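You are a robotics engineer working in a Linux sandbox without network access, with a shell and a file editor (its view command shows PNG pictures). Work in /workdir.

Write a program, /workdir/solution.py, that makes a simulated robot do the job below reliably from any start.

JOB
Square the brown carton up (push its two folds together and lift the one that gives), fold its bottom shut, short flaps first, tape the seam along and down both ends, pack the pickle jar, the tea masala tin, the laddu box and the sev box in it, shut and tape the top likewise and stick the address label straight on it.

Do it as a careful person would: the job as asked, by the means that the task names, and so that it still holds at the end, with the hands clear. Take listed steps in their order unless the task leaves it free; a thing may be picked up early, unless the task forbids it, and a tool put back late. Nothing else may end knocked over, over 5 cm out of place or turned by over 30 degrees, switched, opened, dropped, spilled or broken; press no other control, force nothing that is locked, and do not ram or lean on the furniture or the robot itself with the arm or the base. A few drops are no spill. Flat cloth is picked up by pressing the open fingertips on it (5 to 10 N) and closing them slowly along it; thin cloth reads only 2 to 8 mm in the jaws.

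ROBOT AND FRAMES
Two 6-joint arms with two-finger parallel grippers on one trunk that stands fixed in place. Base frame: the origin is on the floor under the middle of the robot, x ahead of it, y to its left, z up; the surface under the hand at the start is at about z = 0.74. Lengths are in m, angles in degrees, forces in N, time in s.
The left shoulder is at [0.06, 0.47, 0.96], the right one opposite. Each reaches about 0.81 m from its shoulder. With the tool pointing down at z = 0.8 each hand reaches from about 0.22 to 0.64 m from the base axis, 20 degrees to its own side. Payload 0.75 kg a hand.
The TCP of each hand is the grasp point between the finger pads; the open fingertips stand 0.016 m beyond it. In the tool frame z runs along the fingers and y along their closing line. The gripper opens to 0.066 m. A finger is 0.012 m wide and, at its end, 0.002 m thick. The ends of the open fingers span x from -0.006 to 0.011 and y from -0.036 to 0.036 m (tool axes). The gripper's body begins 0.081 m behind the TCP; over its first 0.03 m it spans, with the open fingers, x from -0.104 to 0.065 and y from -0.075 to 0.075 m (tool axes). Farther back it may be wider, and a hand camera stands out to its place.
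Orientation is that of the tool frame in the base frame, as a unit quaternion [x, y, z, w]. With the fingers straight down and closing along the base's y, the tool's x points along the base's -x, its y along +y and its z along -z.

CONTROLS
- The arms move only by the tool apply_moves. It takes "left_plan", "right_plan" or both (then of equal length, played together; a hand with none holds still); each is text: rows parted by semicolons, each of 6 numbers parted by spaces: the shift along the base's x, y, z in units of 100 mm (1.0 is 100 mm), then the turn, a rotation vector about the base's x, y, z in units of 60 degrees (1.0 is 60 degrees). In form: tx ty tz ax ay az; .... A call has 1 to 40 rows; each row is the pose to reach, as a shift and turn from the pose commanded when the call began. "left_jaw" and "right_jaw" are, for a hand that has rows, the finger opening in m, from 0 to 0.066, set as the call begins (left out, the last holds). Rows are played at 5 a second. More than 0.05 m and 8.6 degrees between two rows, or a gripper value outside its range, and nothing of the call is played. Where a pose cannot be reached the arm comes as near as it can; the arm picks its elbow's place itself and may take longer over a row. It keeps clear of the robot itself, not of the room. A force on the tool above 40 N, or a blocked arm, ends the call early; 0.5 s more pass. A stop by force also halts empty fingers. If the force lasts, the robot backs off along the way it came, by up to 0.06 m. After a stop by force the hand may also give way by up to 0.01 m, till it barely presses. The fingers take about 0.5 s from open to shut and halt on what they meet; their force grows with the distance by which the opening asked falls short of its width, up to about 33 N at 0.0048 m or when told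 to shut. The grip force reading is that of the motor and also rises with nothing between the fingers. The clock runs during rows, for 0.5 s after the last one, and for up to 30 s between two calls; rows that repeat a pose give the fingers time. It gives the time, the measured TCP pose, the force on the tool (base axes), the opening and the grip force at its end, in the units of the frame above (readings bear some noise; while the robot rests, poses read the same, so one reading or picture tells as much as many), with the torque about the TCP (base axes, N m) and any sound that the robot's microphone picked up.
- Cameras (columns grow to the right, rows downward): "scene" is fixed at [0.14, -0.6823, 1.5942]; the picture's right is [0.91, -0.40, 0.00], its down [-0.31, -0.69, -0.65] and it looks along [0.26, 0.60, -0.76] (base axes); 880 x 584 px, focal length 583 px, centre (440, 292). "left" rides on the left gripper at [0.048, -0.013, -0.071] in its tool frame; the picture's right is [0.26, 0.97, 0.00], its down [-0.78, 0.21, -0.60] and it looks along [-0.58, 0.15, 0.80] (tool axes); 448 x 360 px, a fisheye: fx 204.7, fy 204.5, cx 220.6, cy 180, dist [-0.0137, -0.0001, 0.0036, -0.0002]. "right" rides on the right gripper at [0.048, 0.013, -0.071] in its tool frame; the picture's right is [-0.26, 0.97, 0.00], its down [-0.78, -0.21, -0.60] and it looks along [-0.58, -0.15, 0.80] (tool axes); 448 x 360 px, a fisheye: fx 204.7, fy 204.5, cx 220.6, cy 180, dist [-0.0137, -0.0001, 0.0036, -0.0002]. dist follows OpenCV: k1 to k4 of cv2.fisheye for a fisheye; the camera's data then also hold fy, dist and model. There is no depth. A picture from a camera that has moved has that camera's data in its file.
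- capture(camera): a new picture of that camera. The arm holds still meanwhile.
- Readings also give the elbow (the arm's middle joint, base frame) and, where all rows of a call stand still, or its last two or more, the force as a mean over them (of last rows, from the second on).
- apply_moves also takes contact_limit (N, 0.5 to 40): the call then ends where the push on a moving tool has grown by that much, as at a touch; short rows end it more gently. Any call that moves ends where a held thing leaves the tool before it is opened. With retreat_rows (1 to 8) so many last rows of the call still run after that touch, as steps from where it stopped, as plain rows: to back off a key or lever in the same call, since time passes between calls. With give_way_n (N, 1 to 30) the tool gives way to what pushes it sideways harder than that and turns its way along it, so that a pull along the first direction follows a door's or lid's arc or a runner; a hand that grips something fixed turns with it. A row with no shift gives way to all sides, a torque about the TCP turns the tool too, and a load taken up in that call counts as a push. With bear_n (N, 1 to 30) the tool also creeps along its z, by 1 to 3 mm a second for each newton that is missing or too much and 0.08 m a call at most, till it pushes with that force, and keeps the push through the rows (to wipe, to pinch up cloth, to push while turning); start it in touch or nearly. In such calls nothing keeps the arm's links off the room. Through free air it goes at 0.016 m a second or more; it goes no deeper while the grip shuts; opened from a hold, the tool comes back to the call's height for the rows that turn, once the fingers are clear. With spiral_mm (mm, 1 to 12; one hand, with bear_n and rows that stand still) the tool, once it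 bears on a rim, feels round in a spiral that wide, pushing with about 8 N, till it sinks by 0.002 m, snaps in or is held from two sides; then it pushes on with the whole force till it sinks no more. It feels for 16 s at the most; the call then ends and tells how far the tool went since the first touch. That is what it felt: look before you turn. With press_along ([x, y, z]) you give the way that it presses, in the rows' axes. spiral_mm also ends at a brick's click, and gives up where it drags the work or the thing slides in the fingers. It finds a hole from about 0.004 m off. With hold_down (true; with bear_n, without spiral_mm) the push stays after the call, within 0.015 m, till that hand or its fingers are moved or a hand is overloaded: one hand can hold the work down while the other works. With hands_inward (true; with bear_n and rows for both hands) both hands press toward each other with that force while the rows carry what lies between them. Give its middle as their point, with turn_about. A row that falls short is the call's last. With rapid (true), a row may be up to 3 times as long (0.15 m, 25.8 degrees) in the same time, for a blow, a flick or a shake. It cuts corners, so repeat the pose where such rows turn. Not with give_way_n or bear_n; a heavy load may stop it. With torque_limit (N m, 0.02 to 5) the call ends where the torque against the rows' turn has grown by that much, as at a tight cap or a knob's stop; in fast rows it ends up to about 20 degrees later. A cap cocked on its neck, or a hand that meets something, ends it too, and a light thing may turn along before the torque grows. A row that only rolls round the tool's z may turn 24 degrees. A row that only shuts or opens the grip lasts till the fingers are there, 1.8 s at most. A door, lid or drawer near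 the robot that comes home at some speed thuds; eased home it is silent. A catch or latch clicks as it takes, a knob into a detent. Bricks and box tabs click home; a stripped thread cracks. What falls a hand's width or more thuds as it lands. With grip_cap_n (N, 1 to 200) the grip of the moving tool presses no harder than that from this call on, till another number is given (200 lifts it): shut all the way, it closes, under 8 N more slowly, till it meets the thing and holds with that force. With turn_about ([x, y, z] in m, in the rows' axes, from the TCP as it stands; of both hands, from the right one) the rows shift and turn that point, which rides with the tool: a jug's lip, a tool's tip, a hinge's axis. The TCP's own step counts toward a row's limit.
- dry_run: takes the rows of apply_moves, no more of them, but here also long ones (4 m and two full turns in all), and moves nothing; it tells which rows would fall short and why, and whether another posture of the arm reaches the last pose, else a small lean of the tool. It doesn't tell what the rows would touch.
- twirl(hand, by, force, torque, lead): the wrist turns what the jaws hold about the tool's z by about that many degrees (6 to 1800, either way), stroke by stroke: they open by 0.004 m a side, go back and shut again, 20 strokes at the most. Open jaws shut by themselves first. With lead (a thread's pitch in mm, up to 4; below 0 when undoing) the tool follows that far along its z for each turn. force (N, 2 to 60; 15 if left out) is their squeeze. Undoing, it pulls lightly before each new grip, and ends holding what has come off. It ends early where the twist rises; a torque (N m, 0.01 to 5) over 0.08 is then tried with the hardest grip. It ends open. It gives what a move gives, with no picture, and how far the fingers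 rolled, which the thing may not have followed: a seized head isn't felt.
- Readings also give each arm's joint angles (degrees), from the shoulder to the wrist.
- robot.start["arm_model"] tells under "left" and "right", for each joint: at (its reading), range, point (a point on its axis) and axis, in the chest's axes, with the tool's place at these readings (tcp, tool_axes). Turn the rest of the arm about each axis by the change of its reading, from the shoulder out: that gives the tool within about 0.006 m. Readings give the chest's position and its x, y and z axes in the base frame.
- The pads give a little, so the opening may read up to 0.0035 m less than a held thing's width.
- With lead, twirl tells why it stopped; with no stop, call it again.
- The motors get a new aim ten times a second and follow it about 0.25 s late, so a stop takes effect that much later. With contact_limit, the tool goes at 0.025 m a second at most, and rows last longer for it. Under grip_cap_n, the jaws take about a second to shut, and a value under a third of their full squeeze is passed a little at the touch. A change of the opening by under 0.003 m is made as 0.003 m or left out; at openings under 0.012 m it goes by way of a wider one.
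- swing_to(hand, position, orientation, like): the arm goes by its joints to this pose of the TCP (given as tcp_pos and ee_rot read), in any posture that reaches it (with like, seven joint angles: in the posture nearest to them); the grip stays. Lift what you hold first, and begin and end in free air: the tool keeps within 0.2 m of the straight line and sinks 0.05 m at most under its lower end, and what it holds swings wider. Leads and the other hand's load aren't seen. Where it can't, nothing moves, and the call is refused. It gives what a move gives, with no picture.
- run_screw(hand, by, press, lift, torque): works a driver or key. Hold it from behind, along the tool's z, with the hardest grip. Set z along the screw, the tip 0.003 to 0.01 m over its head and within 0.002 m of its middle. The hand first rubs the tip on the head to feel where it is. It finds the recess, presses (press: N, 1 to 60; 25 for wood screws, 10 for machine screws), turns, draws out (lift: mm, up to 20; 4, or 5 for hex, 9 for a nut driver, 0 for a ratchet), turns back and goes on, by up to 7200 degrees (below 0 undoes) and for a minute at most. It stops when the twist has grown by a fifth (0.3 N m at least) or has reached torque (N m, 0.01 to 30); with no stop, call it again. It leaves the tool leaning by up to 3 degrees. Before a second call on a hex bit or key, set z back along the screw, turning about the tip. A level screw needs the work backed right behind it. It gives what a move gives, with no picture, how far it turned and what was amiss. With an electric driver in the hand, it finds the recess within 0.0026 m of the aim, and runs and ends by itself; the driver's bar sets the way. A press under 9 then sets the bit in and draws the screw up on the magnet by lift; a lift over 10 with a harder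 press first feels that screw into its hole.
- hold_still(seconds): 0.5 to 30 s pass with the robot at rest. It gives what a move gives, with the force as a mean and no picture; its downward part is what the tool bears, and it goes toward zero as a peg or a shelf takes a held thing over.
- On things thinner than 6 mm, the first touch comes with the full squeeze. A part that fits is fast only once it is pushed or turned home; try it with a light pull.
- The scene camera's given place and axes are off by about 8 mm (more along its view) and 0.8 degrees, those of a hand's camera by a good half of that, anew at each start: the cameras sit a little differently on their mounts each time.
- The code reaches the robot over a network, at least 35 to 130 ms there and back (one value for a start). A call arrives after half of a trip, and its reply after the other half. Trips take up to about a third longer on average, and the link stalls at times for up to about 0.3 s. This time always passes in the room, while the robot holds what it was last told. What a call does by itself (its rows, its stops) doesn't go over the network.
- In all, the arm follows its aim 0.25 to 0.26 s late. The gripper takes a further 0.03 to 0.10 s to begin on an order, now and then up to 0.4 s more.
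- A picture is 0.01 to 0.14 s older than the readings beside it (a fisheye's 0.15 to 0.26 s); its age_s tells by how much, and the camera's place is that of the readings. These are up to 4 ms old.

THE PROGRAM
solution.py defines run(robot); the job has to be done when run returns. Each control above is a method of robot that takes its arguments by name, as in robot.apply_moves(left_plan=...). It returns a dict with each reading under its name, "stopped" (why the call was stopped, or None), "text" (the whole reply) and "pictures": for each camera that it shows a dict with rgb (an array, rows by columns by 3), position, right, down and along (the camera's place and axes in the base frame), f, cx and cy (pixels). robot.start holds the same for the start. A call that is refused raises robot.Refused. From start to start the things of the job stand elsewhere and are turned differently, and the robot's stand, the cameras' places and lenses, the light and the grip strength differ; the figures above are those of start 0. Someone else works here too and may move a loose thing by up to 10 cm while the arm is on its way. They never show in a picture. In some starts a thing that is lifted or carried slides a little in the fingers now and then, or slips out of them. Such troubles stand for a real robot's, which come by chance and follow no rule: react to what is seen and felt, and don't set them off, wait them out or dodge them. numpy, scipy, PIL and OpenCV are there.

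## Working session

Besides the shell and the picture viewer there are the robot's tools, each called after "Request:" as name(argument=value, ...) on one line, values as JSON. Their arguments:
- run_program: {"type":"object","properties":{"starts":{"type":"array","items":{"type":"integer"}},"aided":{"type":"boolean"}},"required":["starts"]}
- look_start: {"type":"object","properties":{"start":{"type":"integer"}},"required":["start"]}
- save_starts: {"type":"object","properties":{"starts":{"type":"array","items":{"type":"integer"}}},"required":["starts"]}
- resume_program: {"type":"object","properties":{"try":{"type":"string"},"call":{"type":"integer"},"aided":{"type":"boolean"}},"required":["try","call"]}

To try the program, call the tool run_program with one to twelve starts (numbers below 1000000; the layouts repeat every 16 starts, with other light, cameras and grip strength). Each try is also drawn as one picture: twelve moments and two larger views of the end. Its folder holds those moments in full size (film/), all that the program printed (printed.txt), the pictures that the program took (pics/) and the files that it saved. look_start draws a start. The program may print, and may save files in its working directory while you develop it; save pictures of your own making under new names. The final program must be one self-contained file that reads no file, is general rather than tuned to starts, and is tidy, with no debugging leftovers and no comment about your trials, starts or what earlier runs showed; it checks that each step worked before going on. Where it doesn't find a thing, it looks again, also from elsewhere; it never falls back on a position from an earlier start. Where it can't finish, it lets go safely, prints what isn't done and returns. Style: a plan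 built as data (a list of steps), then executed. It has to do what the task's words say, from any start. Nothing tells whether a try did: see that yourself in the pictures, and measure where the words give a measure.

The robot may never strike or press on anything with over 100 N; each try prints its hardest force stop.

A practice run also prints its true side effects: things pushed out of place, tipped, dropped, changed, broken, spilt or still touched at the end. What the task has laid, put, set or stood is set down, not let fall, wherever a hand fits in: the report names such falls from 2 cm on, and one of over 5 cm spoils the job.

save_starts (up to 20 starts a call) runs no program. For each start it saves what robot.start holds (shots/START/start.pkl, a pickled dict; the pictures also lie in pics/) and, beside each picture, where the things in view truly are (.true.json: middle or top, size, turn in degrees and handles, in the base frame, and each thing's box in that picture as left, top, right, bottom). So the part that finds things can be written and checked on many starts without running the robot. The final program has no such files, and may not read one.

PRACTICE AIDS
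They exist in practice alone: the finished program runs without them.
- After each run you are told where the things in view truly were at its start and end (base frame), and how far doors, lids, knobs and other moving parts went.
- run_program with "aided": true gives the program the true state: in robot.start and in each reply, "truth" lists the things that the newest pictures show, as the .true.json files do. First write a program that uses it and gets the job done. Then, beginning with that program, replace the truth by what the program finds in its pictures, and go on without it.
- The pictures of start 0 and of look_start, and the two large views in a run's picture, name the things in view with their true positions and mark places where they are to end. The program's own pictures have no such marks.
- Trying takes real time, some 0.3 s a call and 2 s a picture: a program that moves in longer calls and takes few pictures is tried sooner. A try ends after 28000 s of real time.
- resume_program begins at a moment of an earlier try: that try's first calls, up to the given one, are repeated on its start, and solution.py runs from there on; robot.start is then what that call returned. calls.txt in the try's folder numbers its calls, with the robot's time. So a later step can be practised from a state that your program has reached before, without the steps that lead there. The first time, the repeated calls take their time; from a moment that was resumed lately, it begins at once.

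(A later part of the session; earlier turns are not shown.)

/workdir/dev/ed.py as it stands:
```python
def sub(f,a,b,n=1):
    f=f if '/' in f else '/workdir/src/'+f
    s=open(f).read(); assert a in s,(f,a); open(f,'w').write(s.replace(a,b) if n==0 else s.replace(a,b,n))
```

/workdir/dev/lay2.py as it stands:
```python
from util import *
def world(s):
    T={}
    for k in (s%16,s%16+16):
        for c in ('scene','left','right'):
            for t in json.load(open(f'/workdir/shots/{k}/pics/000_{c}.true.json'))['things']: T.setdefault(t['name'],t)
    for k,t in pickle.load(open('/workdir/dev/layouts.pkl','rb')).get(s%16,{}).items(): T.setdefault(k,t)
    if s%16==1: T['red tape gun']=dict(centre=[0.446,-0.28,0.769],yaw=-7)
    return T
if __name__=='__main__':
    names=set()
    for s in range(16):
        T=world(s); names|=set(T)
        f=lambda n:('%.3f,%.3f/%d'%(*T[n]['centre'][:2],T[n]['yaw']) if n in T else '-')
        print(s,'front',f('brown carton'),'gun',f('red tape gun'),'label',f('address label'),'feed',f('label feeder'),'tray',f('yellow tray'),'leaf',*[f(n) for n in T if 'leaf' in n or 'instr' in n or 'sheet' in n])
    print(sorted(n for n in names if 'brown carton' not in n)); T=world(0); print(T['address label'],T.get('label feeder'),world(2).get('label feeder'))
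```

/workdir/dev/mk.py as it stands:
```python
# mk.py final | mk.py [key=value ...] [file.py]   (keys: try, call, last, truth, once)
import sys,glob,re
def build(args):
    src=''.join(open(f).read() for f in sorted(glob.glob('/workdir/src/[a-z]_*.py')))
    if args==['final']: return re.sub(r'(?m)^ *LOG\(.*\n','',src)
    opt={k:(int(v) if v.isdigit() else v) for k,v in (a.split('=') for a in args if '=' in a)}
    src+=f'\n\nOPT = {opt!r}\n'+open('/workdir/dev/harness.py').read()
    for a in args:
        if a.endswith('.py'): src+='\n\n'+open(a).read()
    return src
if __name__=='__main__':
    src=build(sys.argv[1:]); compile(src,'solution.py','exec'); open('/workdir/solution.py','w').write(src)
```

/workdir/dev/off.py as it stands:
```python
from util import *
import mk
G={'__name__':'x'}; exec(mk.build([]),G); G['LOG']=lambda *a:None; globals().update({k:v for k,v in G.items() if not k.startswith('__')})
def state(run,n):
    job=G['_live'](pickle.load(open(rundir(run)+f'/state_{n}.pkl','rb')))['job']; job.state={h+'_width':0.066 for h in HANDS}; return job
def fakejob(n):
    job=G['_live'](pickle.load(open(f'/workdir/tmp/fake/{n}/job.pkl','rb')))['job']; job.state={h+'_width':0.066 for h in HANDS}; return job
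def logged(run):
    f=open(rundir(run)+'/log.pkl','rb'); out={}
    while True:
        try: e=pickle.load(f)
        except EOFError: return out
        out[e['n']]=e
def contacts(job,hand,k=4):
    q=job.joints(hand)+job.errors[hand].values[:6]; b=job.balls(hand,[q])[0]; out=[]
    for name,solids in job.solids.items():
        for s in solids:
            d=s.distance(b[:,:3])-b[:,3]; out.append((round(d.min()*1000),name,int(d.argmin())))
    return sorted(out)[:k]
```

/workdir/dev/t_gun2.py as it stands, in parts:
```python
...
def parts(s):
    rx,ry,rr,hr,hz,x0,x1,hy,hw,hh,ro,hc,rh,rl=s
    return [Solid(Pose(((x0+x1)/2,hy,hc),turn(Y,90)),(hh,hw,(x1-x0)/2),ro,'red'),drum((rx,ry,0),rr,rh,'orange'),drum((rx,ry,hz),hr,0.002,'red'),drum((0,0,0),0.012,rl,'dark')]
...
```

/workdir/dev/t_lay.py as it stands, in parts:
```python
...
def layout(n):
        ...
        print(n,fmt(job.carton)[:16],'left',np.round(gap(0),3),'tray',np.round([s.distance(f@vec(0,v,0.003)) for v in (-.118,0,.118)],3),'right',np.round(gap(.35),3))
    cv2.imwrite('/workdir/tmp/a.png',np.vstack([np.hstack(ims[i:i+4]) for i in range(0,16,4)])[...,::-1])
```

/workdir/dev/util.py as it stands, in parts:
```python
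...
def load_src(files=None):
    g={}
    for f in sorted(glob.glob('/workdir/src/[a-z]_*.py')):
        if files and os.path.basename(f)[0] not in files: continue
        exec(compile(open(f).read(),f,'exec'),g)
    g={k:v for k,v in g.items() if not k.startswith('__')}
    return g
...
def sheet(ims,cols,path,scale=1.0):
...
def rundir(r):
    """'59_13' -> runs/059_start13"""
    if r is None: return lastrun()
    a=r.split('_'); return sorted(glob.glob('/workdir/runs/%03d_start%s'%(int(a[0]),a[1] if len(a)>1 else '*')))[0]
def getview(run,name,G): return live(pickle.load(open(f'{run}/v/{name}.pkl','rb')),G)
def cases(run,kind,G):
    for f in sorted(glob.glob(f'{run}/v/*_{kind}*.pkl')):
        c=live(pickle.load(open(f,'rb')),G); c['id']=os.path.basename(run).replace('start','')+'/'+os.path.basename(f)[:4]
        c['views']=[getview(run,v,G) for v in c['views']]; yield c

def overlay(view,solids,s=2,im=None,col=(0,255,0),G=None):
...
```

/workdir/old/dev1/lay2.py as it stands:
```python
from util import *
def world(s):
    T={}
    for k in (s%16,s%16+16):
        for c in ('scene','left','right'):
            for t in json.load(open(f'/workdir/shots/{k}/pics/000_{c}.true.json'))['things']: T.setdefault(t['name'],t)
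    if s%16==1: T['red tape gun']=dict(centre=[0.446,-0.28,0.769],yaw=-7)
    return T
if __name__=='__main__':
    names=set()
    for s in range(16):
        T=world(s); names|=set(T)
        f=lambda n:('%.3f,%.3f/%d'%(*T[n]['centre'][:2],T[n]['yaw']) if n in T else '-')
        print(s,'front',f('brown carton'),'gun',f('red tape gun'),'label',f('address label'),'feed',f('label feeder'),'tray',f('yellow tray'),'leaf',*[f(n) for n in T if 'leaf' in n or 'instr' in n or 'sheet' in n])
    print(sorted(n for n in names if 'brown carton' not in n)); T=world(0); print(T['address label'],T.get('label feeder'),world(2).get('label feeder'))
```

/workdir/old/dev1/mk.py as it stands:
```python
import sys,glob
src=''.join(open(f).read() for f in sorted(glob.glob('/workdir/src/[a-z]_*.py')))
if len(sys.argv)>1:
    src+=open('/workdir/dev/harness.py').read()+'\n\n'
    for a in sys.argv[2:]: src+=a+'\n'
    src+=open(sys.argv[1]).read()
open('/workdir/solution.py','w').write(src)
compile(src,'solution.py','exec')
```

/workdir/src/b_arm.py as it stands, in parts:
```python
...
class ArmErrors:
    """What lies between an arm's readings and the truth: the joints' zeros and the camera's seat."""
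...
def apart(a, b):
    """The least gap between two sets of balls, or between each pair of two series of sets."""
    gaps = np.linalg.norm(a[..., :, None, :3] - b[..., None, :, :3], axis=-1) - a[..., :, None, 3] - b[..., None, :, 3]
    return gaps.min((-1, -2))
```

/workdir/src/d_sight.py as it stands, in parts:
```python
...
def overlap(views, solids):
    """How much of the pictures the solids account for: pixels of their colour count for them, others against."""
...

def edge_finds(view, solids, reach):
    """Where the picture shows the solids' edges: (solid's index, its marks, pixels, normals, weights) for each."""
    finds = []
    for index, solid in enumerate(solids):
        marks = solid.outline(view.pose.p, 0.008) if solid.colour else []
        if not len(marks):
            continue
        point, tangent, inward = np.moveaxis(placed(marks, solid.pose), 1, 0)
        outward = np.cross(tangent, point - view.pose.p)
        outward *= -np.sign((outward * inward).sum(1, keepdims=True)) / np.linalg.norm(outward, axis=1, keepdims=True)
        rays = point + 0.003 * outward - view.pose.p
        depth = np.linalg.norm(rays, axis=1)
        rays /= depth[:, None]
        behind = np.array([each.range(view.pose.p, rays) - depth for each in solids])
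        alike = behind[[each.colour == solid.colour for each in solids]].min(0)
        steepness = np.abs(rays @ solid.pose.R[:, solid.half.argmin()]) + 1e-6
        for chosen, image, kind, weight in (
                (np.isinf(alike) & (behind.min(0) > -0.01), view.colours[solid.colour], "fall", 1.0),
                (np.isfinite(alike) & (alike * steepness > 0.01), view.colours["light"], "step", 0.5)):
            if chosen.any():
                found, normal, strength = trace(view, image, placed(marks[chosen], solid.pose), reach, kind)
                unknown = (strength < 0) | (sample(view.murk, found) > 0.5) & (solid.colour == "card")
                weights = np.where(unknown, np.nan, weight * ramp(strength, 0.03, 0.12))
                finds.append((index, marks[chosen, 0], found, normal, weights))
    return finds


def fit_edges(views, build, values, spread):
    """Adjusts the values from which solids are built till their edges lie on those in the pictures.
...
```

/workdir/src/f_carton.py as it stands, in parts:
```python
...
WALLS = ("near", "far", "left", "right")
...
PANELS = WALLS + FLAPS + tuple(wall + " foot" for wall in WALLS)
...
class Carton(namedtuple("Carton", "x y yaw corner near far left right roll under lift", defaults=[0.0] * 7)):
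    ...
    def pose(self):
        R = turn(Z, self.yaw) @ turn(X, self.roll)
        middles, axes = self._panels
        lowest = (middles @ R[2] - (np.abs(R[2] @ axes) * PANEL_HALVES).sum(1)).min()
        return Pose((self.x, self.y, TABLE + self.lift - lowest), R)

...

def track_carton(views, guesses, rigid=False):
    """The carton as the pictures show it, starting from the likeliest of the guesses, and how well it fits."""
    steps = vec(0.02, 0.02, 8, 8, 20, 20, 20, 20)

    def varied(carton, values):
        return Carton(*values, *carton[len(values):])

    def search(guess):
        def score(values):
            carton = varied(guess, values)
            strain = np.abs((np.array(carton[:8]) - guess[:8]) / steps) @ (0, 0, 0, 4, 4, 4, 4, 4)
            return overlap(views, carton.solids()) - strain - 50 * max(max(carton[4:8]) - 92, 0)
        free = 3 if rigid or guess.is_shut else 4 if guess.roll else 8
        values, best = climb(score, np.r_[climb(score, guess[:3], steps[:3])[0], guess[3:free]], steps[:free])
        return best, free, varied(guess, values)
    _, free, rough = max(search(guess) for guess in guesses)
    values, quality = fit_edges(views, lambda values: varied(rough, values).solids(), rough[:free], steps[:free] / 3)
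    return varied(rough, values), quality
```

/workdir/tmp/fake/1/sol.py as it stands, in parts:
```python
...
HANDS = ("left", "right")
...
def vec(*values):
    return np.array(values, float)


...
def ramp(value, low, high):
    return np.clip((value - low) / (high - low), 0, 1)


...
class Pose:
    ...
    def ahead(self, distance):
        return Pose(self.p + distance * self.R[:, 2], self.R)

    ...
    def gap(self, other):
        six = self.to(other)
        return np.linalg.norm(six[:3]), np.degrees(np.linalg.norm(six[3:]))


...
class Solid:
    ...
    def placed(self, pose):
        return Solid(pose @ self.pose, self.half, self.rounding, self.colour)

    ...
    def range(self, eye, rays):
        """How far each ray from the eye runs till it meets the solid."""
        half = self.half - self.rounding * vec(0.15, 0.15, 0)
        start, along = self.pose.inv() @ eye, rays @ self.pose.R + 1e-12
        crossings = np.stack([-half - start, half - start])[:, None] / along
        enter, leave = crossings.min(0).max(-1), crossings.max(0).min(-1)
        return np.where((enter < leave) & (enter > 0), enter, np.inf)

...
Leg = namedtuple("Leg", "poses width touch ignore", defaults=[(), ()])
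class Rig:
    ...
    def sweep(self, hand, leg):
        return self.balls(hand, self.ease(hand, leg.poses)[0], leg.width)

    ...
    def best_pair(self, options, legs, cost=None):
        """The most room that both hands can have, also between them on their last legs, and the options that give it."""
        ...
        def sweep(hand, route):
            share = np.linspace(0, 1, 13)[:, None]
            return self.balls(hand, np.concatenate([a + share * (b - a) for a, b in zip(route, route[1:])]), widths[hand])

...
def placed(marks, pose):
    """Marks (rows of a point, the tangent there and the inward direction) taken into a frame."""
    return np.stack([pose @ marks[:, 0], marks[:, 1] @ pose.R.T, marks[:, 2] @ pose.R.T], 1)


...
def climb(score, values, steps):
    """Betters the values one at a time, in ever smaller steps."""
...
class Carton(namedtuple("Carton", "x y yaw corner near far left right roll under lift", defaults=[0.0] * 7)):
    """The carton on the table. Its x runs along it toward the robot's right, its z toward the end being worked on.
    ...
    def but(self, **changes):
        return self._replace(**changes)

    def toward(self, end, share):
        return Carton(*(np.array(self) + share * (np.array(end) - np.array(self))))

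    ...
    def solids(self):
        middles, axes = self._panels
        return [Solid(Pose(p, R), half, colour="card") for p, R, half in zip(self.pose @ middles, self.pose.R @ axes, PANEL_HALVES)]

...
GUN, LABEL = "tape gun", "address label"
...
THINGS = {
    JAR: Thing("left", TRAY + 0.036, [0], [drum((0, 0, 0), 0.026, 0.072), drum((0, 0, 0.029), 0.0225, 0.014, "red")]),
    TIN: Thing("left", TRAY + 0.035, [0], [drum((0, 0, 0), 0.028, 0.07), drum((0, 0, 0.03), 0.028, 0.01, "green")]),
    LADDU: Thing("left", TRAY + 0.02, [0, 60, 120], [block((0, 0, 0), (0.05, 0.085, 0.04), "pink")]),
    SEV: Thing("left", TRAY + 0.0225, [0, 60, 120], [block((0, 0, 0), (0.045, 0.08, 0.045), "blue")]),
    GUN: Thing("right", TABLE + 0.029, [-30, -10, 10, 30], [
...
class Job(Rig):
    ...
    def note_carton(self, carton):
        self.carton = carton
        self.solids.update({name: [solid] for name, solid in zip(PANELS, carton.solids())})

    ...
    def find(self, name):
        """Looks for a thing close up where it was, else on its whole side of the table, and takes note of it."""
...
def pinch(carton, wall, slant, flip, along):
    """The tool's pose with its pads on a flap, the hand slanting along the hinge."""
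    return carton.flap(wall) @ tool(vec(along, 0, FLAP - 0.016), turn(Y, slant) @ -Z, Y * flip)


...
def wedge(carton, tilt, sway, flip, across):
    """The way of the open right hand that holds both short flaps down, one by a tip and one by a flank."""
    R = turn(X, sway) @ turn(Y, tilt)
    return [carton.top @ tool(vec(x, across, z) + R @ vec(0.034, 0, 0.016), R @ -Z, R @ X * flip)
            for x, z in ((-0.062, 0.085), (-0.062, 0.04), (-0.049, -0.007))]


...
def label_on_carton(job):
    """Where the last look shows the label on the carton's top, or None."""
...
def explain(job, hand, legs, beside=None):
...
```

```bash
cd /workdir/dev; cat > /tmp/t.py <<'E'
from t_lay import *
job,T=layout(5)
for h in HANDS: job.errors[h]=ArmErrors(h)
for st in ((0.375,-0.07,-32),(0.405,-0.07,-32),(0.375,-0.01,-26)):
  carton=Carton(*st,90,0,0,75,75,0,0)
  for final in (38,44,48,52):
    arc=[carton.toward(carton.but(far=float(final)),s) for s in np.linspace(0,1,5)]
    def legs(hand,*option):
        if hand=='right': return [Leg(wedge(carton,*option),0.066,ignore=("left flap","right flap"))]
        grips=[pinch(step,'far',*option) for step in arc]
        return [Leg([grips[0].ahead(-0.04),grips[0]],0.03,ignore=("far flap","left flap","right flap")),Leg(grips,0.004,ignore=("far flap","left flap","right flap"))]
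    job.note_carton(arc[-1]); job.solids['far flap']=[s.solids()[5] for s in arc]
    room,o=job.best_pair({"left":list(product(range(-75,61,15),(1,-1),(-0.09,-0.08,-0.06))),"right":list(product((24,28),range(-30,31,5),(1,-1),(-0.035,-0.03,-0.025,-0.02,-0.015,-0.01,0)))},legs)
    print(st,final,round(room,4),o,[explain(job,h,legs(h,*o[h])) for h in HANDS], round(apart(job.sweep('left',legs('left',*o['left'])[-1]),job.sweep('right',legs('right',*o['right'])[-1])).min(),3))
E
PYTHONPATH=/workdir/dev:$PYTHONPATH python3 /tmp/t.py
```

```text
Traceback (most recent call last):
  File "/tmp/t.py", line 13, in <module>
    room,o=job.best_pair({"left":list(product(range(-75,61,15),(1,-1),(-0.09,-0.08,-0.06))),"right":list(product((24,28),range(-30,31,5),(1,-1),(-0.035,-0.03,-0.025,-0.02,-0.015,-0.01,0)))},legs)
           ~~~~~~~~~~~~~^^^^^^^^^^^^^^^^^^^^^^^^^^^^^^^^^^^^^^^^^^^^^^^^^^^^^^^^^^^^^^^^^^^^^^^^^^^^^^^^^^^^^^^^^^^^^^^^^^^^^^^^^^^^^^^^^^^^^^^^^^^^^^^^^^^^^^^^^^^^^^^^^^^^^^^^^^^^^^^^^^^^^^^^^^^
  File "<string>", line 506, in best_pair
  File "<string>", line 506, in <lambda>
  File "<string>", line 505, in least
  File "<string>", line 356, in apart
ValueError: operands could not be broadcast together with shapes (5,49,1,3) (3,1,49,3) 
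```

```bash
cd /workdir/dev; sed -i 's/Leg(grips,0.004,ignore=("far flap","left flap","right flap"))\]/Leg(grips[-1:],0.004,ignore=("far flap","left flap","right flap"))]/' /tmp/t.py; PYTHONPATH=/workdir/dev:$PYTHONPATH python3 /tmp/t.py
```

```text
(0.375, -0.07, -32) 38 0.0008 {'left': (-45, 1, -0.09), 'right': (24, 15, 1, -0.01)} ['', '<4 L0@2 ball33 near flap>'] 0.021
(0.375, -0.07, -32) 44 0.0007 {'left': (-45, 1, -0.09), 'right': (24, 15, 1, -0.01)} ['', '<4 L0@2 ball38 far flap>'] 0.022
(0.375, -0.07, -32) 48 0.0007 {'left': (-45, 1, -0.09), 'right': (24, 15, 1, -0.01)} ['', '<4 L0@2 ball38 far flap>'] 0.026
(0.375, -0.07, -32) 52 0.0008 {'left': (-60, 1, -0.09), 'right': (24, 15, 1, -0.01)} ['', '<4 L0@2 ball33 near flap>'] 0.03
(0.405, -0.07, -32) 38 0.0008 {'left': (-45, 1, -0.09), 'right': (24, 15, 1, -0.01)} ['', '<4 L0@2 ball33 near flap>'] 0.021
(0.405, -0.07, -32) 44 0.0007 {'left': (-45, 1, -0.09), 'right': (24, 15, 1, -0.01)} ['', '<4 L0@2 ball38 far flap>'] 0.022
(0.405, -0.07, -32) 48 0.0007 {'left': (-45, 1, -0.08), 'right': (24, 15, 1, -0.01)} ['', '<4 L0@2 ball38 far flap>'] 0.017
(0.405, -0.07, -32) 52 0.0008 {'left': (-60, 1, -0.09), 'right': (24, 15, 1, -0.01)} ['', '<4 L0@2 ball33 near flap>'] 0.03
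(0.375, -0.01, -26) 38 0.0007 {'left': (-45, 1, -0.09), 'right': (24, 15, 1, -0.01)} ['', '<4 L0@2 ball33 near flap>'] 0.021
(0.375, -0.01, -26) 44 0.0007 {'left': (-45, 1, -0.09), 'right': (24, 15, 1, -0.01)} ['', '<4 L0@2 ball38 far flap>'] 0.022
(0.375, -0.01, -26) 48 0.0007 {'left': (-45, 1, -0.09), 'right': (24, 15, 1, -0.01)} ['', '<4 L0@2 ball38 far flap>'] 0.026
(0.375, -0.01, -26) 52 0.0007 {'left': (-60, 1, -0.09), 'right': (24, 15, 1, -0.01)} ['', '<4 L0@2 ball33 near flap>'] 0.03
```

```bash
cd /workdir/dev; cat > /tmp/e.py <<'E'
import sys; sys.path.insert(0,'/workdir/dev')
from ed import sub
sub('d_sight.py','''def edge_finds(view, solids, reach):''','''def edge_finds(view, solids, reach, only=None):''')
sub('d_sight.py','''if solid.colour else []''','''if solid.colour and only in (None, index) else []''')
sub('f_carton.py','''def track_carton(views''','''def flap_angle(views, carton, wall, expected):
    """The angle of a flap that the pictures bear out best. Inside the carton's outline, only its edges tell."""
    angles = np.arange(-75, 94, 3.0)
    solids = [carton.but(**{wall: angle}).solids() for angle in angles]
    scores = np.array([overlap(views, each) for each in solids]) / 40 - np.min(np.abs(angles - np.array(expected)[:, None]), 0) / 30
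    for i in np.flatnonzero(scores > scores.max() - 12):
        finds = [find for view in views for find in edge_finds(view, solids[i], 2.5, PANELS.index(wall + " flap"))]
        scores[i] += sum(np.nansum(np.minimum(2 * find[4], 1) - 0.4) for find in finds)
    return angles[scores.argmax()]


def track_carton(views''')
sub('f_carton.py','''    _, free, rough = max(search(guess) for guess in guesses)
    values, quality = fit_edges(views, lambda values: varied(rough, values).solids(), rough[:free], steps[:free] / 3)
    return varied(rough, values), quality''','''
    def refined(rough):
        values, quality = fit_edges(views, lambda values: varied(rough, values).solids(), rough[:free], steps[:free] / 3)
        return varied(rough, values), quality
    _, free, carton = max(search(guess) for guess in guesses)
    if free == 8:
        carton = refined(carton)[0]
        for wall in WALLS:
            carton = carton.but(**{wall: flap_angle(views, carton, wall, [getattr(guess, wall) for guess in guesses])})
    return refined(carton)''')
E
python3 /tmp/e.py; cat > t_fl.py <<'E'
# t_fl.py runs... : flap angles of standing cartons, with the kept guesses and with blind ones
from util import *
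import time, multiprocessing as mp
cv2.setNumThreads(1)
G=load_src(); G['LOG']=print; globals().update(G)
def work(run):
    out=[]; seen=set()
    for c in cases(run,'track',G):
        t=c['truth']
        if t is None or len(c['views'])>2 or t.roll or c.get('rigid') or c['guesses'][0].is_shut or min(t[4:8])>80 or c['guesses'][0].pose.gap(t.pose)[0]>0.03: continue
        key=tuple(np.round(np.array(t[:9])/(0.004,0.004,2,3,6,6,6,6,1)))
        if key in seen: continue
        seen.add(key); t0=time.time(); r=[]
        for gs in (c['guesses'],[c['guesses'][0].but(near=0.,far=0.,left=0.,right=0.)]):
            K,q=track_carton(c['views'],gs); r.append(np.array(K[4:8])-t[4:8])
        out.append((c['id'],np.array(t[4:8]),*r,(time.time()-t0)/2))
    return out
if __name__=='__main__':
    runs=[r for a in sys.argv[1:] for r in sorted(glob.glob('/workdir/runs/%03d_start*'%int(a)))]
    res=sum(mp.Pool(2).map(work,runs,1),[])
    print(len(res),'cases; time',np.mean([r[4] for r in res]).round(2),'bad',[sum(np.abs(r[k]).max()>10 for r in res) for k in (2,3)],'median',np.median(np.abs([r[2] for r in res]),0).round(1))
    for r in res:
        if max(np.abs(r[2]).max(),np.abs(r[3]).max())>10: print(r[0],*[x.round().astype(int) for x in r[1:4]])
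E
python3 t_fl.py $(seq 59 76)
```

```text
49 cases; time 0.8 bad [np.int64(9), np.int64(24)] median [1.1 1.5 1.1 1.8]
062_1/0109 [ 0  0 74 73] [-2  0 -5 26] [-2  0 -4 36]
062_1/0126 [53 48 88 88] [-1  0 -9  0] [-14  -1   3 -28]
069_1/0205 [-47 -17 -48 -49] [2 0 0 1] [-27 -67  48  43]
070_1/0205 [-44 -42 -44 -48] [ 0 -1  1  1] [ 12  25 124  58]
071_1/0216 [-44 -42 -44 -48] [ 2 64 -2 11] [44 47 47 36]
071_1/0238 [-44 -42 -44 -47] [ 0 -2 -3 12] [20  9 33 31]
071_1/0248 [-44 -42 -44 -47] [-10  -3  12   1] [-32  27  17  54]
071_1/0254 [-44 -42 -44 -47] [-3 -2  0 -3] [ -5 -19  10  14]
072_1/0280 [-17 -45 -44 -47] [ 1 -2  1  1] [ 18   5  20 -20]
073_1/0276 [-44 -42 -44 -47] [0 0 1 2] [46 -8 76 57]
073_1/0313 [-12   2 -44 -47] [1 2 2 0] [50 -7 15  1]
073_1/0320 [-12   2  -3   0] [ 1  1 -2 -2] [15 -9 -2  0]
073_1/0337 [-12   2  60  73] [ 0  0 -2 15] [ 0  0 -2 15]
076_4/0130 [ 0  0  1 -1] [-16   7  -1   1] [-13   6   0   0]
076_5/0144 [-1 -1 79 82] [-1  0  1 13] [-1  0  0  1]
076_5/0161 [53 52 87 87] [-3  3  0  3] [-6 23 -8  7]
076_5/0227 [  0   1 -45 -47] [-2  3  1  2] [ -2 -67  47  38]
076_5/0234 [-47 -46 -45 -47] [ 1 -1  1  2] [25 53 -3 20]
076_5/0317 [-47 -46 -44 -46] [ 1 -3  1  2] [  1 -37  47  12]
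076_5/0358 [-10  -3 -44 -46] [1 3 1 2] [ 1  1 35 19]
076_5/0365 [-10  -3  -4  -2] [89  4  0 -2] [84  4  0 -2]
076_5/0382 [-10  -3  59  73] [-1  1 -4  2] [ -1   1  -4 -42]
076_5/0399 [51 49 87 87] [-2  2  0  8] [-3 33 -6  1]
076_9/0164 [-1  0 76 78] [-1  2 -3 26] [-1  2 -3 26]
076_9/0206 [51 52 88 88] [ 0 -1 -7 -6] [  0   0 -13  -4]
```

```bash
cd /workdir/dev; cat > /tmp/t.py <<'E'
from util import *
G=load_src(); G['LOG']=print; globals().update(G)
ims=[]
for r,n,wall in (('76_9',164,'right'),('76_5',365,'near'),('71_1',216,'far')):
    c=[c for c in cases(rundir(r),'track',G) if int(c['id'][-4:])==n][0]; views=c['views']; t=c['truth']
    K,q=track_carton(views,c['guesses']); print(r,n,np.round(K[4:8]),np.round(t[4:8]),[np.round(g[4:8]) for g in c['guesses']])
    angles=np.arange(-75,94,6.0)
    S=[K.but(**{wall:a}).solids() for a in angles]; o=np.array([overlap(views,s) for s in S])/40
    e=[sum(np.nansum(np.minimum(2*f[4],1)-0.4) for v in views for f in edge_finds(v,s,2.5,PANELS.index(wall+' flap'))) for s in S]
    print(angles.astype(int)); print((o-o.max()).round().astype(int)); print(np.round(e).astype(int))
    for v in views: ims.append(overlay(v,K.but(**{wall:getattr(t,wall)}).solids(),1.4,G=G))
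sheet(ims,3,'/workdir/tmp/a.png',1)
E
PYTHONPATH=/workdir/dev:$PYTHONPATH python3 /tmp/t.py
```

```text
76_9 164 [ -2.   1.  72. 104.] [-1. -0. 76. 78.] [array([-2.,  1., 73., 73.]), array([-2.,  1., 38., -8.])]
[-75 -69 -63 -57 -51 -45 -39 -33 -27 -21 -15  -9  -3   3   9  15  21  27  33  39  45  51  57  63  69  75  81  87  93]
[-8 -8 -8 -8 -8 -7 -7 -7 -6 -6 -6 -5 -5 -5 -4 -4 -4 -4 -3 -2 -1 -1  0  0  0  0  0  0  0]
[-20 -20 -18 -17 -17 -16 -17 -15 -15 -17 -16 -17 -10  -9  -5  -6  -9  -7 -10  -9 -12 -11 -10 -14 -14 -12 -13  -9  -4]
76_5 365 [79.  1. -3. -4.] [-10.  -3.  -4.  -2.] [array([ 3., -0.,  5.,  5.]), array([  3.,  -0., -43., -45.])]
[-75 -69 -63 -57 -51 -45 -39 -33 -27 -21 -15  -9  -3   3   9  15  21  27  33  39  45  51  57  63  69  75  81  87  93]
[-51 -51 -50 -49 -45 -42 -36 -30 -21 -12  -2  -1  -1   0   0   0   0   0   0   0   0   0   0   0   0   0   0   0   0]
[ -8  -1 -12  -7 -13 -16 -16  -9 -16 -15 -10   1 -16 -20 -19 -12  -5  -5 -23 -17 -10  -5 -15  -3   3  -1   9  -2 -15]
71_1 216 [-42.  23. -46. -36.] [-44. -42. -44. -48.] [array([-43., -42., -43., -47.])]
[-75 -69 -63 -57 -51 -45 -39 -33 -27 -21 -15  -9  -3   3   9  15  21  27  33  39  45  51  57  63  69  75  81  87  93]
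[-20 -22 -22 -22 -23 -23 -23 -24 -25 -24 -24 -23 -19 -15 -11  -7  -4   0   0   0   0   0   0   0   0   0   0   0   0]
[ -7  -6  -6  -5  -1   2   2  -2  -5  -4  -7  -7  -4  -7  -5  -4  -4  -4 -13 -10 -15 -17 -17 -18 -18 -17 -15 -14 -14]
```

View /workdir/tmp/a.png

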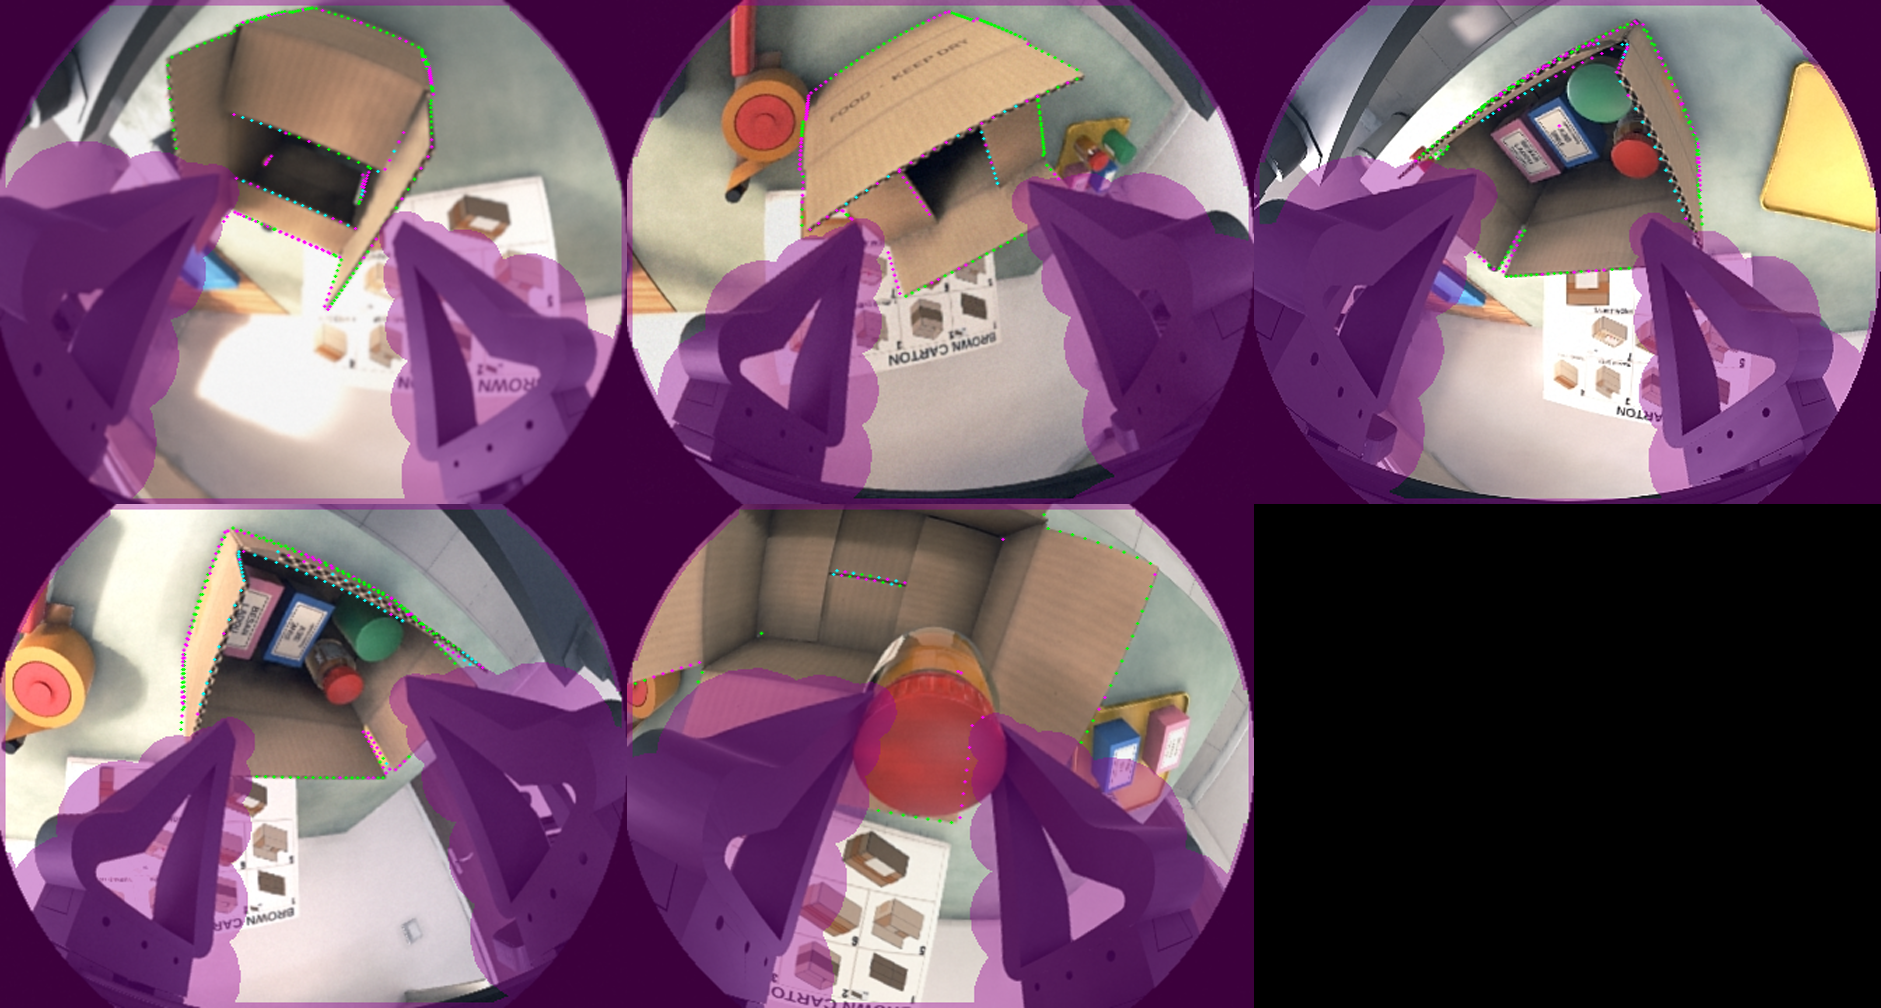

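```bash
cd /workdir/dev; cat > /tmp/t.py <<'E'
from util import *
import multiprocessing as mp
cv2.setNumThreads(1)
G=load_src(); G['LOG']=print; globals().update(G)
A=np.arange(-75,91,3.0)
def work(run):
    out=[]; seen=set()
    for c in cases(run,'track',G):
        t=c['truth']
        if t is None or len(c['views'])!=2 or t.roll or c.get('rigid') or c['guesses'][0].is_shut or min(t[4:8])>80: continue
        key=tuple(np.round(np.array(t[:9])/(0.004,0.004,2,3,6,6,6,6,1)))
        if key in seen: continue
        seen.add(key); views=c['views']
        mk=lambda v: Carton(*v,*t[4:])
        v,q=fit_edges(views,lambda v:mk(v).solids(),climb(lambda v:overlap(views,mk(v).solids()),t[:4],(0.005,0.005,1,1))[0],vec(.007,.007,3,3)); K=mk(v)
        for wi,wall in enumerate(WALLS):
            F=[]
            for a in A:
                s=K.but(**{wall:a}).solids(); f=np.zeros(7); f[0]=overlap(views,s)/40
                for vw in views:
                    for _,marks,found,normal,w in edge_finds(vw,s,2.5,4+wi):
                        tip=marks[:,2]>0.034; step=np.nanmax(np.r_[w,0])<=0.5
                        ok=np.isfinite(w); hit=np.minimum(np.nan_to_num(w)*2,1)
                        if step: f[3]+=hit[tip].sum(); f[4]+=(ok&tip).sum(); f[5]+=hit[~tip].sum(); f[6]+=(ok&~tip).sum()
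                        else: f[1]+=hit.sum(); f[2]+=ok.sum()
                F.append(f)
            out.append((c['id'],wall,getattr(t,wall),np.array(F),t[4:8]))
    return out
if __name__=='__main__':
    runs=[r for a in range(59,77) for r in sorted(glob.glob('/workdir/runs/%03d_start*'%a))]
    pickle.dump(sum(mp.Pool(2).map(work,runs,1),[]),open('/workdir/tmp/fl.pkl','wb'))
E
PYTHONPATH=/workdir/dev:$PYTHONPATH python3 /tmp/t.py; cat > /tmp/t2.py <<'E'
import pickle,numpy as np
from scipy.optimize import minimize
from scipy.special import logsumexp
D=pickle.load(open('/workdir/tmp/fl.pkl','rb')); A=np.arange(-75,91,3.0)
D=[d for d in D if not (d[1] in('left','right') and d[4][0]>40)]
F=np.array([d[3]-d[3].mean(0) for d in D]); T=np.array([d[2] for d in D]); ok=np.abs(A-T[:,None])<=7
def loss(w): s=F@w; return np.mean(logsumexp(s,1)-logsumexp(np.where(ok,s,-1e9),1))
w=minimize(loss,np.zeros(7)).x; print(len(D),w.round(2),loss(w))
s=F@w; e=A[s.argmax(1)]-T; m=np.where(ok,s,-1e9).max(1)-np.where(np.abs(A-T[:,None])>12,s,-1e9).max(1)
for i in np.argsort(m)[:14]: print(D[i][0],D[i][1],round(T[i]),round(e[i]),m[i].round(1))
print(np.percentile(m,[5,25,50]))
E
python3 /tmp/t2.py
```

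```text
174 [ 4.9   0.99 -0.29  2.24 -0.45  2.56 -1.91] 0.012260799670317136
076_5/0317 far -46 31 -1.7
076_5/0365 right -2 -4 1.6
076_5/0107 right -1 1 1.7
073_1/0337 right 73 -1 1.9
076_5/0365 near -10 1 3.8
062_1/0126 far 48 0 3.9
076_9/0149 right 73 -1 5.1
076_5/0161 far 52 5 5.5
076_13/0175 far 1 -4 6.8
076_5/0234 far -46 4 7.2
076_9/0181 left 76 -4 7.9
062_1/0109 right 73 2 8.4
076_5/0129 left 78 0 8.4
076_0/0148 right 76 -1 8.6
[ 7.04105643 24.67794672 36.75117803]
```

```bash
cd /workdir/dev; cat > /tmp/e.py <<'E'
import sys; sys.path.insert(0,'/workdir/dev')
from ed import sub
sub('f_carton.py','''    angles = np.arange(-75, 94, 3.0)
    solids = [carton.but(**{wall: angle}).solids() for angle in angles]
    scores = np.array([overlap(views, each) for each in solids]) / 40 - np.min(np.abs(angles - np.array(expected)[:, None]), 0) / 30
    for i in np.flatnonzero(scores > scores.max() - 12):
        finds = [find for view in views for find in edge_finds(view, solids[i], 2.5, PANELS.index(wall + " flap"))]
        scores[i] += sum(np.nansum(np.minimum(2 * find[4], 1) - 0.4) for find in finds)
    return angles[scores.argmax()]''','''    angles = np.arange(-75, 91, 3.0)
    solids = [carton.but(**{wall: angle}).solids() for angle in angles]
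    scores = np.array([overlap(views, each) for each in solids]) / 10 - 10 * ramp(np.abs(angles - expected), 5, 30)
    for i in np.flatnonzero(scores > scores.max() - 40):
        for view in views:
            for _, marks, _, _, weights in edge_finds(view, solids[i], 2.5, PANELS.index(wall + " flap")):
                scores[i] += np.nansum(np.minimum(4 * weights[marks[:, 2] > 0.034], 2) - 0.5)
    return angles[scores.argmax()]''')
sub('f_carton.py','''Inside the carton's outline, only its edges tell.''','''Inside the carton's outline, only its free edge tells.''')
sub('f_carton.py','''    def refined(rough):
        values, quality = fit_edges(views, lambda values: varied(rough, values).solids(), rough[:free], steps[:free] / 3)
        return varied(rough, values), quality
    _, free, carton = max(search(guess) for guess in guesses)
    if free == 8:
        carton = refined(carton)[0]
        for wall in WALLS:
            carton = carton.but(**{wall: flap_angle(views, carton, wall, [getattr(guess, wall) for guess in guesses])})
    return refined(carton)''','''    def refined(rough):
        values, quality = fit_edges(views, lambda values: varied(rough, values).solids(), rough[:min(free, 4)], steps[:min(free, 4)] / 3)
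        return varied(rough, values), quality
    _, free, carton = max(search(guess) for guess in guesses)
    for _ in range(2 * (free == 8)):
        carton = refined(carton)[0]
        for wall in WALLS:
            carton = carton.but(**{wall: flap_angle(views, carton, wall, getattr(guesses[0], wall))})
    return refined(carton)''')
sub('./t_fl.py',"len(c['views'])>2","len(c['views'])!=2")
E
python3 /tmp/e.py; python3 t_fl.py $(seq 59 76)
```

```text
46 cases; time 1.25 bad [np.int64(4), np.int64(16)] median [1.3 2.  1.4 1.2]
062_1/0126 [53 48 88 88] [-2  0 -1 -1] [ -5  30  -7 -34]
069_1/0205 [-47 -17 -48 -49] [2 2 0 1] [ 8 -4  6 49]
070_1/0205 [-44 -42 -44 -48] [ 2  0 -1  0] [-28   6  11  36]
071_1/0273 [-44 -42 -44 -47] [-1 -4 -2  2] [-31   2  40  29]
072_1/0280 [-17 -45 -44 -47] [-1 -3  2 -1] [ 11   6 -32  47]
073_1/0276 [-44 -42 -44 -47] [-1  0  2  2] [38 15 50 44]
073_1/0320 [-12   2  -3   0] [ 0  1 -3  0] [15 -8 -3  0]
073_1/0354 [51 48 87 87] [ -3   3  -3 -12] [-3  3 -3  3]
076_0/0118 [-1 -1 76 76] [ 1  1 -1 -1] [ -2   1 -55  14]
076_4/0130 [ 0  0  1 -1] [-12   6  -1   1] [-9  6 -1  1]
076_5/0114 [-2 -2 75 74] [-2  2  0  1] [ -2   2 -51  16]
076_5/0144 [-1 -1 79 82] [-2 -2 -1 -1] [ -5  -2 -55 -76]
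076_5/0161 [53 52 87 87] [-2 14  0  3] [  1  -1  -9 -87]
076_5/0227 [  0   1 -45 -47] [0 5 0 2] [-15  -4  36  -7]
076_5/0234 [-47 -46 -45 -47] [-1 -5  0  2] [ 23  16  27 -28]
076_5/0317 [-47 -46 -44 -46] [-1 -8  2  1] [  5   7  48 -23]
076_5/0358 [-10  -3 -44 -46] [1 3 2 1] [  1   3  -1 -11]
076_9/0189 [ 3 21 76 87] [ -3   0 -22   0] [ 0  0 -8  0]
076_9/0206 [51 52 88 88] [  0  -4 -10  -4] [  0  -4 -16  -4]
```

```bash
cd /workdir/dev; awk '/== 23/,0' ../runs/076_start5/log.txt | grep -v vantage | cut -c1-150 | head -50; cat > /tmp/t.py <<'E'
from off import *
R=rundir('76_5'); job=state('76_5',439); G['LOG']=print
ims=[]
for a,b in (('0437_left','0438_right'),('0466_left','0467_right')):
    try: job.views=[getview(R,n,G) for n in (a,b)]
    except FileNotFoundError: print(sorted(os.listdir(R+'/v'))[-60:]); continue
    job.carton=track_carton(job.views,[job.carton])[0]
    P=label_on_carton(job); print(P and P.p)
    if P: ims+=[overlay(v,[THINGS[LABEL].parts[-1].placed(P)],1.6,G=G) for v in job.views]
sheet(ims,2,'/workdir/tmp/a.png',1)
E
PYTHONPATH=/workdir/dev:$PYTHONPATH python3 /tmp/t.py
```

```text
== 23 stick the label on [439] sim 945 real 1247
  label [ -0.0396  -0.0849 -41.2393] 0.06
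   mv 440 ('l', [-2, -1, 4, 1, -1, 0], [2, -2, 2])
   mv 441 ('r', [-3, 3, 9, 0, 0, 1], [4, 0, 0])
  find [442] address label [ 384. -459.] 6.2 q0.39 0.2s err [ 1. -0.] 0.2
   mv 443 ('r', [2, -1, 1, 0, 0, 0], [0, 1, -2])
   mv 445 ('r', [6, 0, -7, 0, 1, 0], [-5, -1, -2])
  find [446] address label [ 393. -460.] 6.3 q0.38 0.7s err [10. -1.] 0.3
  choose take_label right 0.0164 (<<run_path>.Pose object at 0x7f53eaed7470>, 60, 30, True) 
   mv 447 ('r', [-6, 6, 9, 0, 0, -2], [2, -1, 2])
  find [448] address label [ 386. -457.] 6.8 q0.55 0.0s err [3. 2.] 0.8
   mv 449 ('r', [3, -2, -2, 0, 0, 0], [-1, 1, 2])
   mv 450 ('r', [-2, 1, 0, 1, 1, 0], [-2, 1, -1])
   mv 451 ('r', [3, 0, 11, 0, -2, 1], [-4, 2, 20])
   mv 452 ('r', [2, -2, 2, -1, 0, 0], [0, 1, -2])
  choose lay_label right 0.017 [<<run_path>.Pose object at 0x7f53eadfee70>] 
  choose lay_label left 0.0145 ((58.48689566323136), 25, 20, 180) 
   mv 454 ('r', [-2, -3, -7, -1, 0, 0], [0, 1, 2])
   mv 455 ('r', [11, 2, 30, 3, -2, -1], [-4, -17, 27])
   mv 456 ('l', [1, 2, -13, 1, 1, 0], [-5, 6, 0])
   mv 457 ('l', [0, -1, -1, 0, 0, 0], [5, -4, 3])
   mv 458 ('l', [2, -3, 9, -1, -1, 0], [7, -6, 10])
  [459] stopped: stopped in row 3 (right hand): the force on the tool passed its limit at 51 N (the readings are from after the stop); the commanded p
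!! [459] attempt 0 Failure('a move was stopped in row 3 (right hand): the force on the tool passed its limit at 51 N (the readings are from after the 
  (again)
   mv 461 ('l', [2, 0, 3, 0, 0, 0], [4, -3, 4]) ('r', [0, 0, 0, 0, 0, 0], [1, 0, 1])
   mv 462 ('l', [7, -3, 18, -1, 0, 1], [0, 0, -2]) ('r', [1, -1, 1, 0, 0, 0], [1, 3, -3])
   mv 463 ('l', [-2, -1, 9, 2, 0, -1], [3, 0, 1])
   mv 464 ('r', [-1, 2, 5, 0, 1, 0], [0, 0, -2])
   mv 465 ('l', [-3, 2, -8, 1, 1, 0], [-3, 3, -1]) ('r', [0, 0, -2, 0, 0, 0], [-1, -2, 0])
  track [467] (394 -68 -32.3 th90.0 n90 f90 l90 r90 R0) q0.56 0.2s true (393 -64 -32.7 th90.4 n90 f90 l90 r90 R0)
  label [ -0.0721  -0.0566 -48.3116] 0.08
   mv 468 ('l', [7, -3, 6, 0, -1, 0], [3, 0, 0])
   mv 469 ('r', [-4, -1, 4, 0, 0, 0], [3, 0, 0])
  find [470] address label [ 335. -462.] -55.0 q0.04 0.2s err [ -63. -421.] -24.0
   mv 471 ('r', [3, 3, 2, 0, -1, 0], [-2, -1, -1])
   mv 473 ('r', [-2, -3, -12, 0, 1, 0], [-6, 0, -1])
  find [474] address label [ 414. -478.] 88.1 q0.15 0.7s err [  16. -437.] -60.9
   mv 475 ('r', [2, 2, 9, 0, 0, 0], [3, 0, 1])
  find [476] address label [ 305. -475.] 56.3 q0.03 0.2s err [ -93. -434.] 87.3
   mv 477 ('r', [-1, -3, -7, 0, 0, 0], [-3, 0, -2])
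   mv 479 ('r', [2, 0, -2, 0, 0, 0], [-6, 0, -2])
  find [480] address label [ 392. -459.] 6.3 q0.27 0.7s err [  -6. -418.] 37.3
   mv 481 ('r', [1, 4, 8, 0, 0, 0], [3, 0, 0])
  find [482] address label [ 383. -459.] 6.2 q0.35 0.2s err [ -15. -418.] 37.2
   mv 483 ('r', [-4, 0, -1, 0, 1, 0], [2, 0, 0])
   mv 485 ('r', [6, -4, -4, 0, 0, -1], [-4, -1, -2])
  find [486] address label [ 413. -479.] 88.9 q0.17 0.8s err [  15. -438.] -60.1
!! [486] attempt 1 Failure("the address label can't be found") [('stick_label', 2040), ('take_label', 1977), ('find', 1193)]
  (again)
['0435_right.pkl', '0435_track.pkl', '0437_left.pkl', '0439_right.pkl', '0442_findadd.pkl', '0442_right.pkl', '0444_right.pkl', '0446_findadd.pkl', '0446_right.pkl', '0448_findadd.pkl', '0448_right.pkl', '0466_left.pkl', '0467_right.pkl', '0467_track.pkl', '0470_findadd.pkl', '0470_right.pkl', '0472_right.pkl', '0474_findadd.pkl', '0474_right.pkl', '0476_findadd.pkl', '0476_right.pkl', '0478_right.pkl', '0480_findadd.pkl', '0480_right.pkl', '0482_findadd.pkl', '0482_right.pkl', '0484_right.pkl', '0486_findadd.pkl', '0486_right.pkl', '0493_left.pkl', '0494_right.pkl', '0494_track.pkl', '0497_findadd.pkl', '0497_right.pkl', '0499_right.pkl', '0501_findadd.pkl', '0501_right.pkl', '0503_findadd.pkl', '0503_right.pkl', '0505_right.pkl', '0507_findadd.pkl', '0507_right.pkl', '0509_findadd.pkl', '0509_right.pkl', '0511_right.pkl', '0513_findadd.pkl', '0513_right.pkl', '0520_left.pkl', '0521_right.pkl', '0521_track.pkl', '0524_findadd.pkl', '0524_right.pkl', '0526_right.pkl', '0528_findadd.pkl', '0528_right.pkl', '0530_findadd.pkl', '0530_right.pkl', '0541_left.pkl', '0542_right.pkl', '0542_track.pkl']
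  track [467] (394 -68 -32.2 th90.0 n90 f90 l90 r90 R0) q0.68 0.2s true (393 -64 -32.7 th90.4 n90 f90 l90 r90 R0)
  label [-0.0108  0.0215  1.356 ] 0.91
[ 0.3963 -0.0439  0.84  ]
```

View /workdir/tmp/a.png

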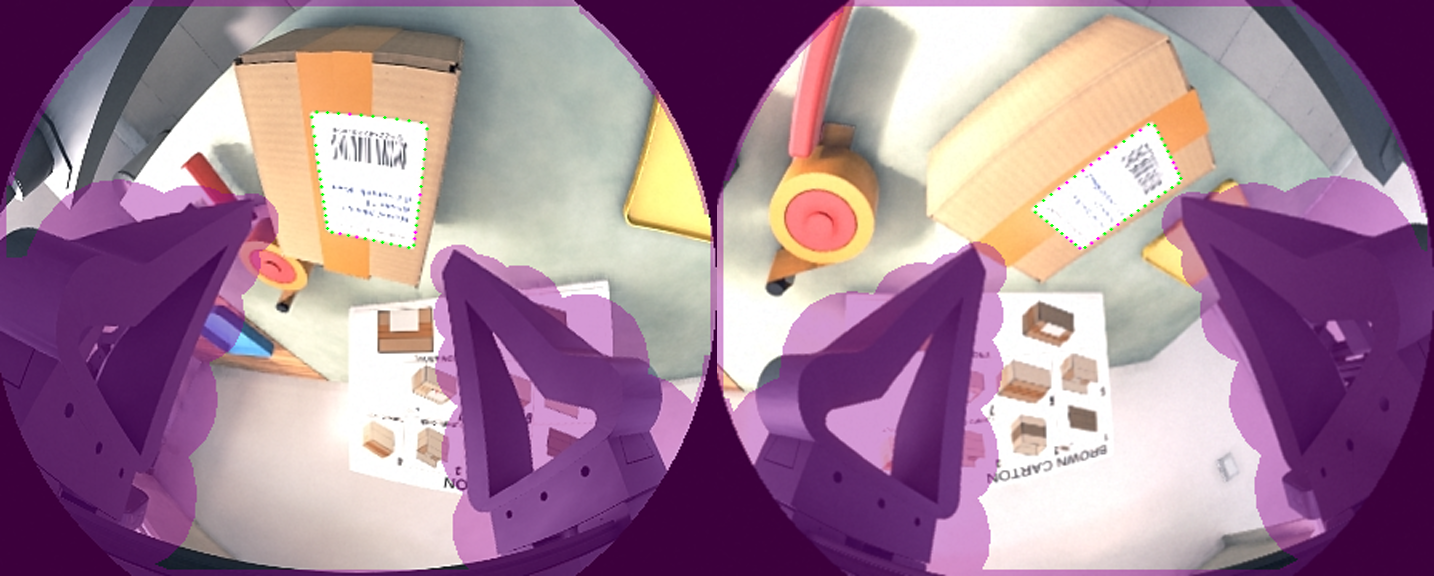

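```bash
cd /workdir/dev; cat t_fv.py; cat t_find.py
```

```text
# t_fv.py runs...: find_thing on all kept cases; summary per thing
from off import *
import multiprocessing as mp
cv2.setNumThreads(1)
def work(run):
    out=[]
    for c in cases(run,'find',G):
        t=c['truth']
        if t is None: continue
        near=c['near']
        if near is not None and c['name'] in (LABEL,GUN) and c.get('reach',0.12)==0: near=t
        P,q=G['_find'](c['views'],c['name'],near,c.get('reach',0.12))
        e=np.r_[(P.p-t.p)[:2]*1000,0 if c['name'] in (JAR,TIN) else wrap(heading(P.R[:,0])-heading(t.R[:,0]),360 if c['name'] in (LABEL,GUN) else 180)]
        out.append((c['id'],c['name'],q,e,len(c['views'])))
    return out
runs=[r for a in sys.argv[1:] for r in sorted(glob.glob('/workdir/runs/%03d_start*'%int(a)))]
res=sum(mp.Pool(2).map(work,runs,1),[])
for name in THINGS:
    R=[r for r in res if r[1]==name]; ok=[np.hypot(*r[3][:2])<19 and abs(r[3][2])<4 for r in R]
    print(name,sum(ok),'right q',np.percentile([r[2] for r,o in zip(R,ok) if o],[0,10,50]).round(2),'wrong',[(r[0],round(r[2],2),r[3].round().tolist()) for r,o in zip(R,ok) if not o][:8])
    print('    low',[(r[0],round(r[2],2),r[4]) for r,o in zip(R,ok) if o and r[2]<0.45])
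# t_find.py run[/n,n] ...: re-run find_thing on kept cases, draw overlays
from off import *
ims=[]
for a in sys.argv[1:]:
    r,_,ns=a.partition('/')
    for c in cases(rundir(r),'find',G):
        if ns and int(c['id'][-4:]) not in map(int,ns.split(',')): continue
        P,q=G['_find'](c['views'],c['name'],c['near'],c.get('reach',0.12)); t=c['truth']
        print(c['id'],c['name'],(P.p*1000).round(),round(heading(P.R[:,0]),1),'q%.2f'%q, '' if t is None else ('err',((P.p-t.p)*1000).round()[:2],round(wrap(heading(P.R[:,0])-heading(t.R[:,0]),180),1)))
        for v in c['views']:
            im=overlay(v,parts_at(c['name'],P),2,G=G); m=((v.project(P.p)*2).astype(int)).clip((200,160),(696,560)); ims.append(im[m[1]-160:m[1]+160,m[0]-200:m[0]+200])
sheet(ims,4 if len(ims)>6 else 3,'/workdir/tmp/a.png')
```

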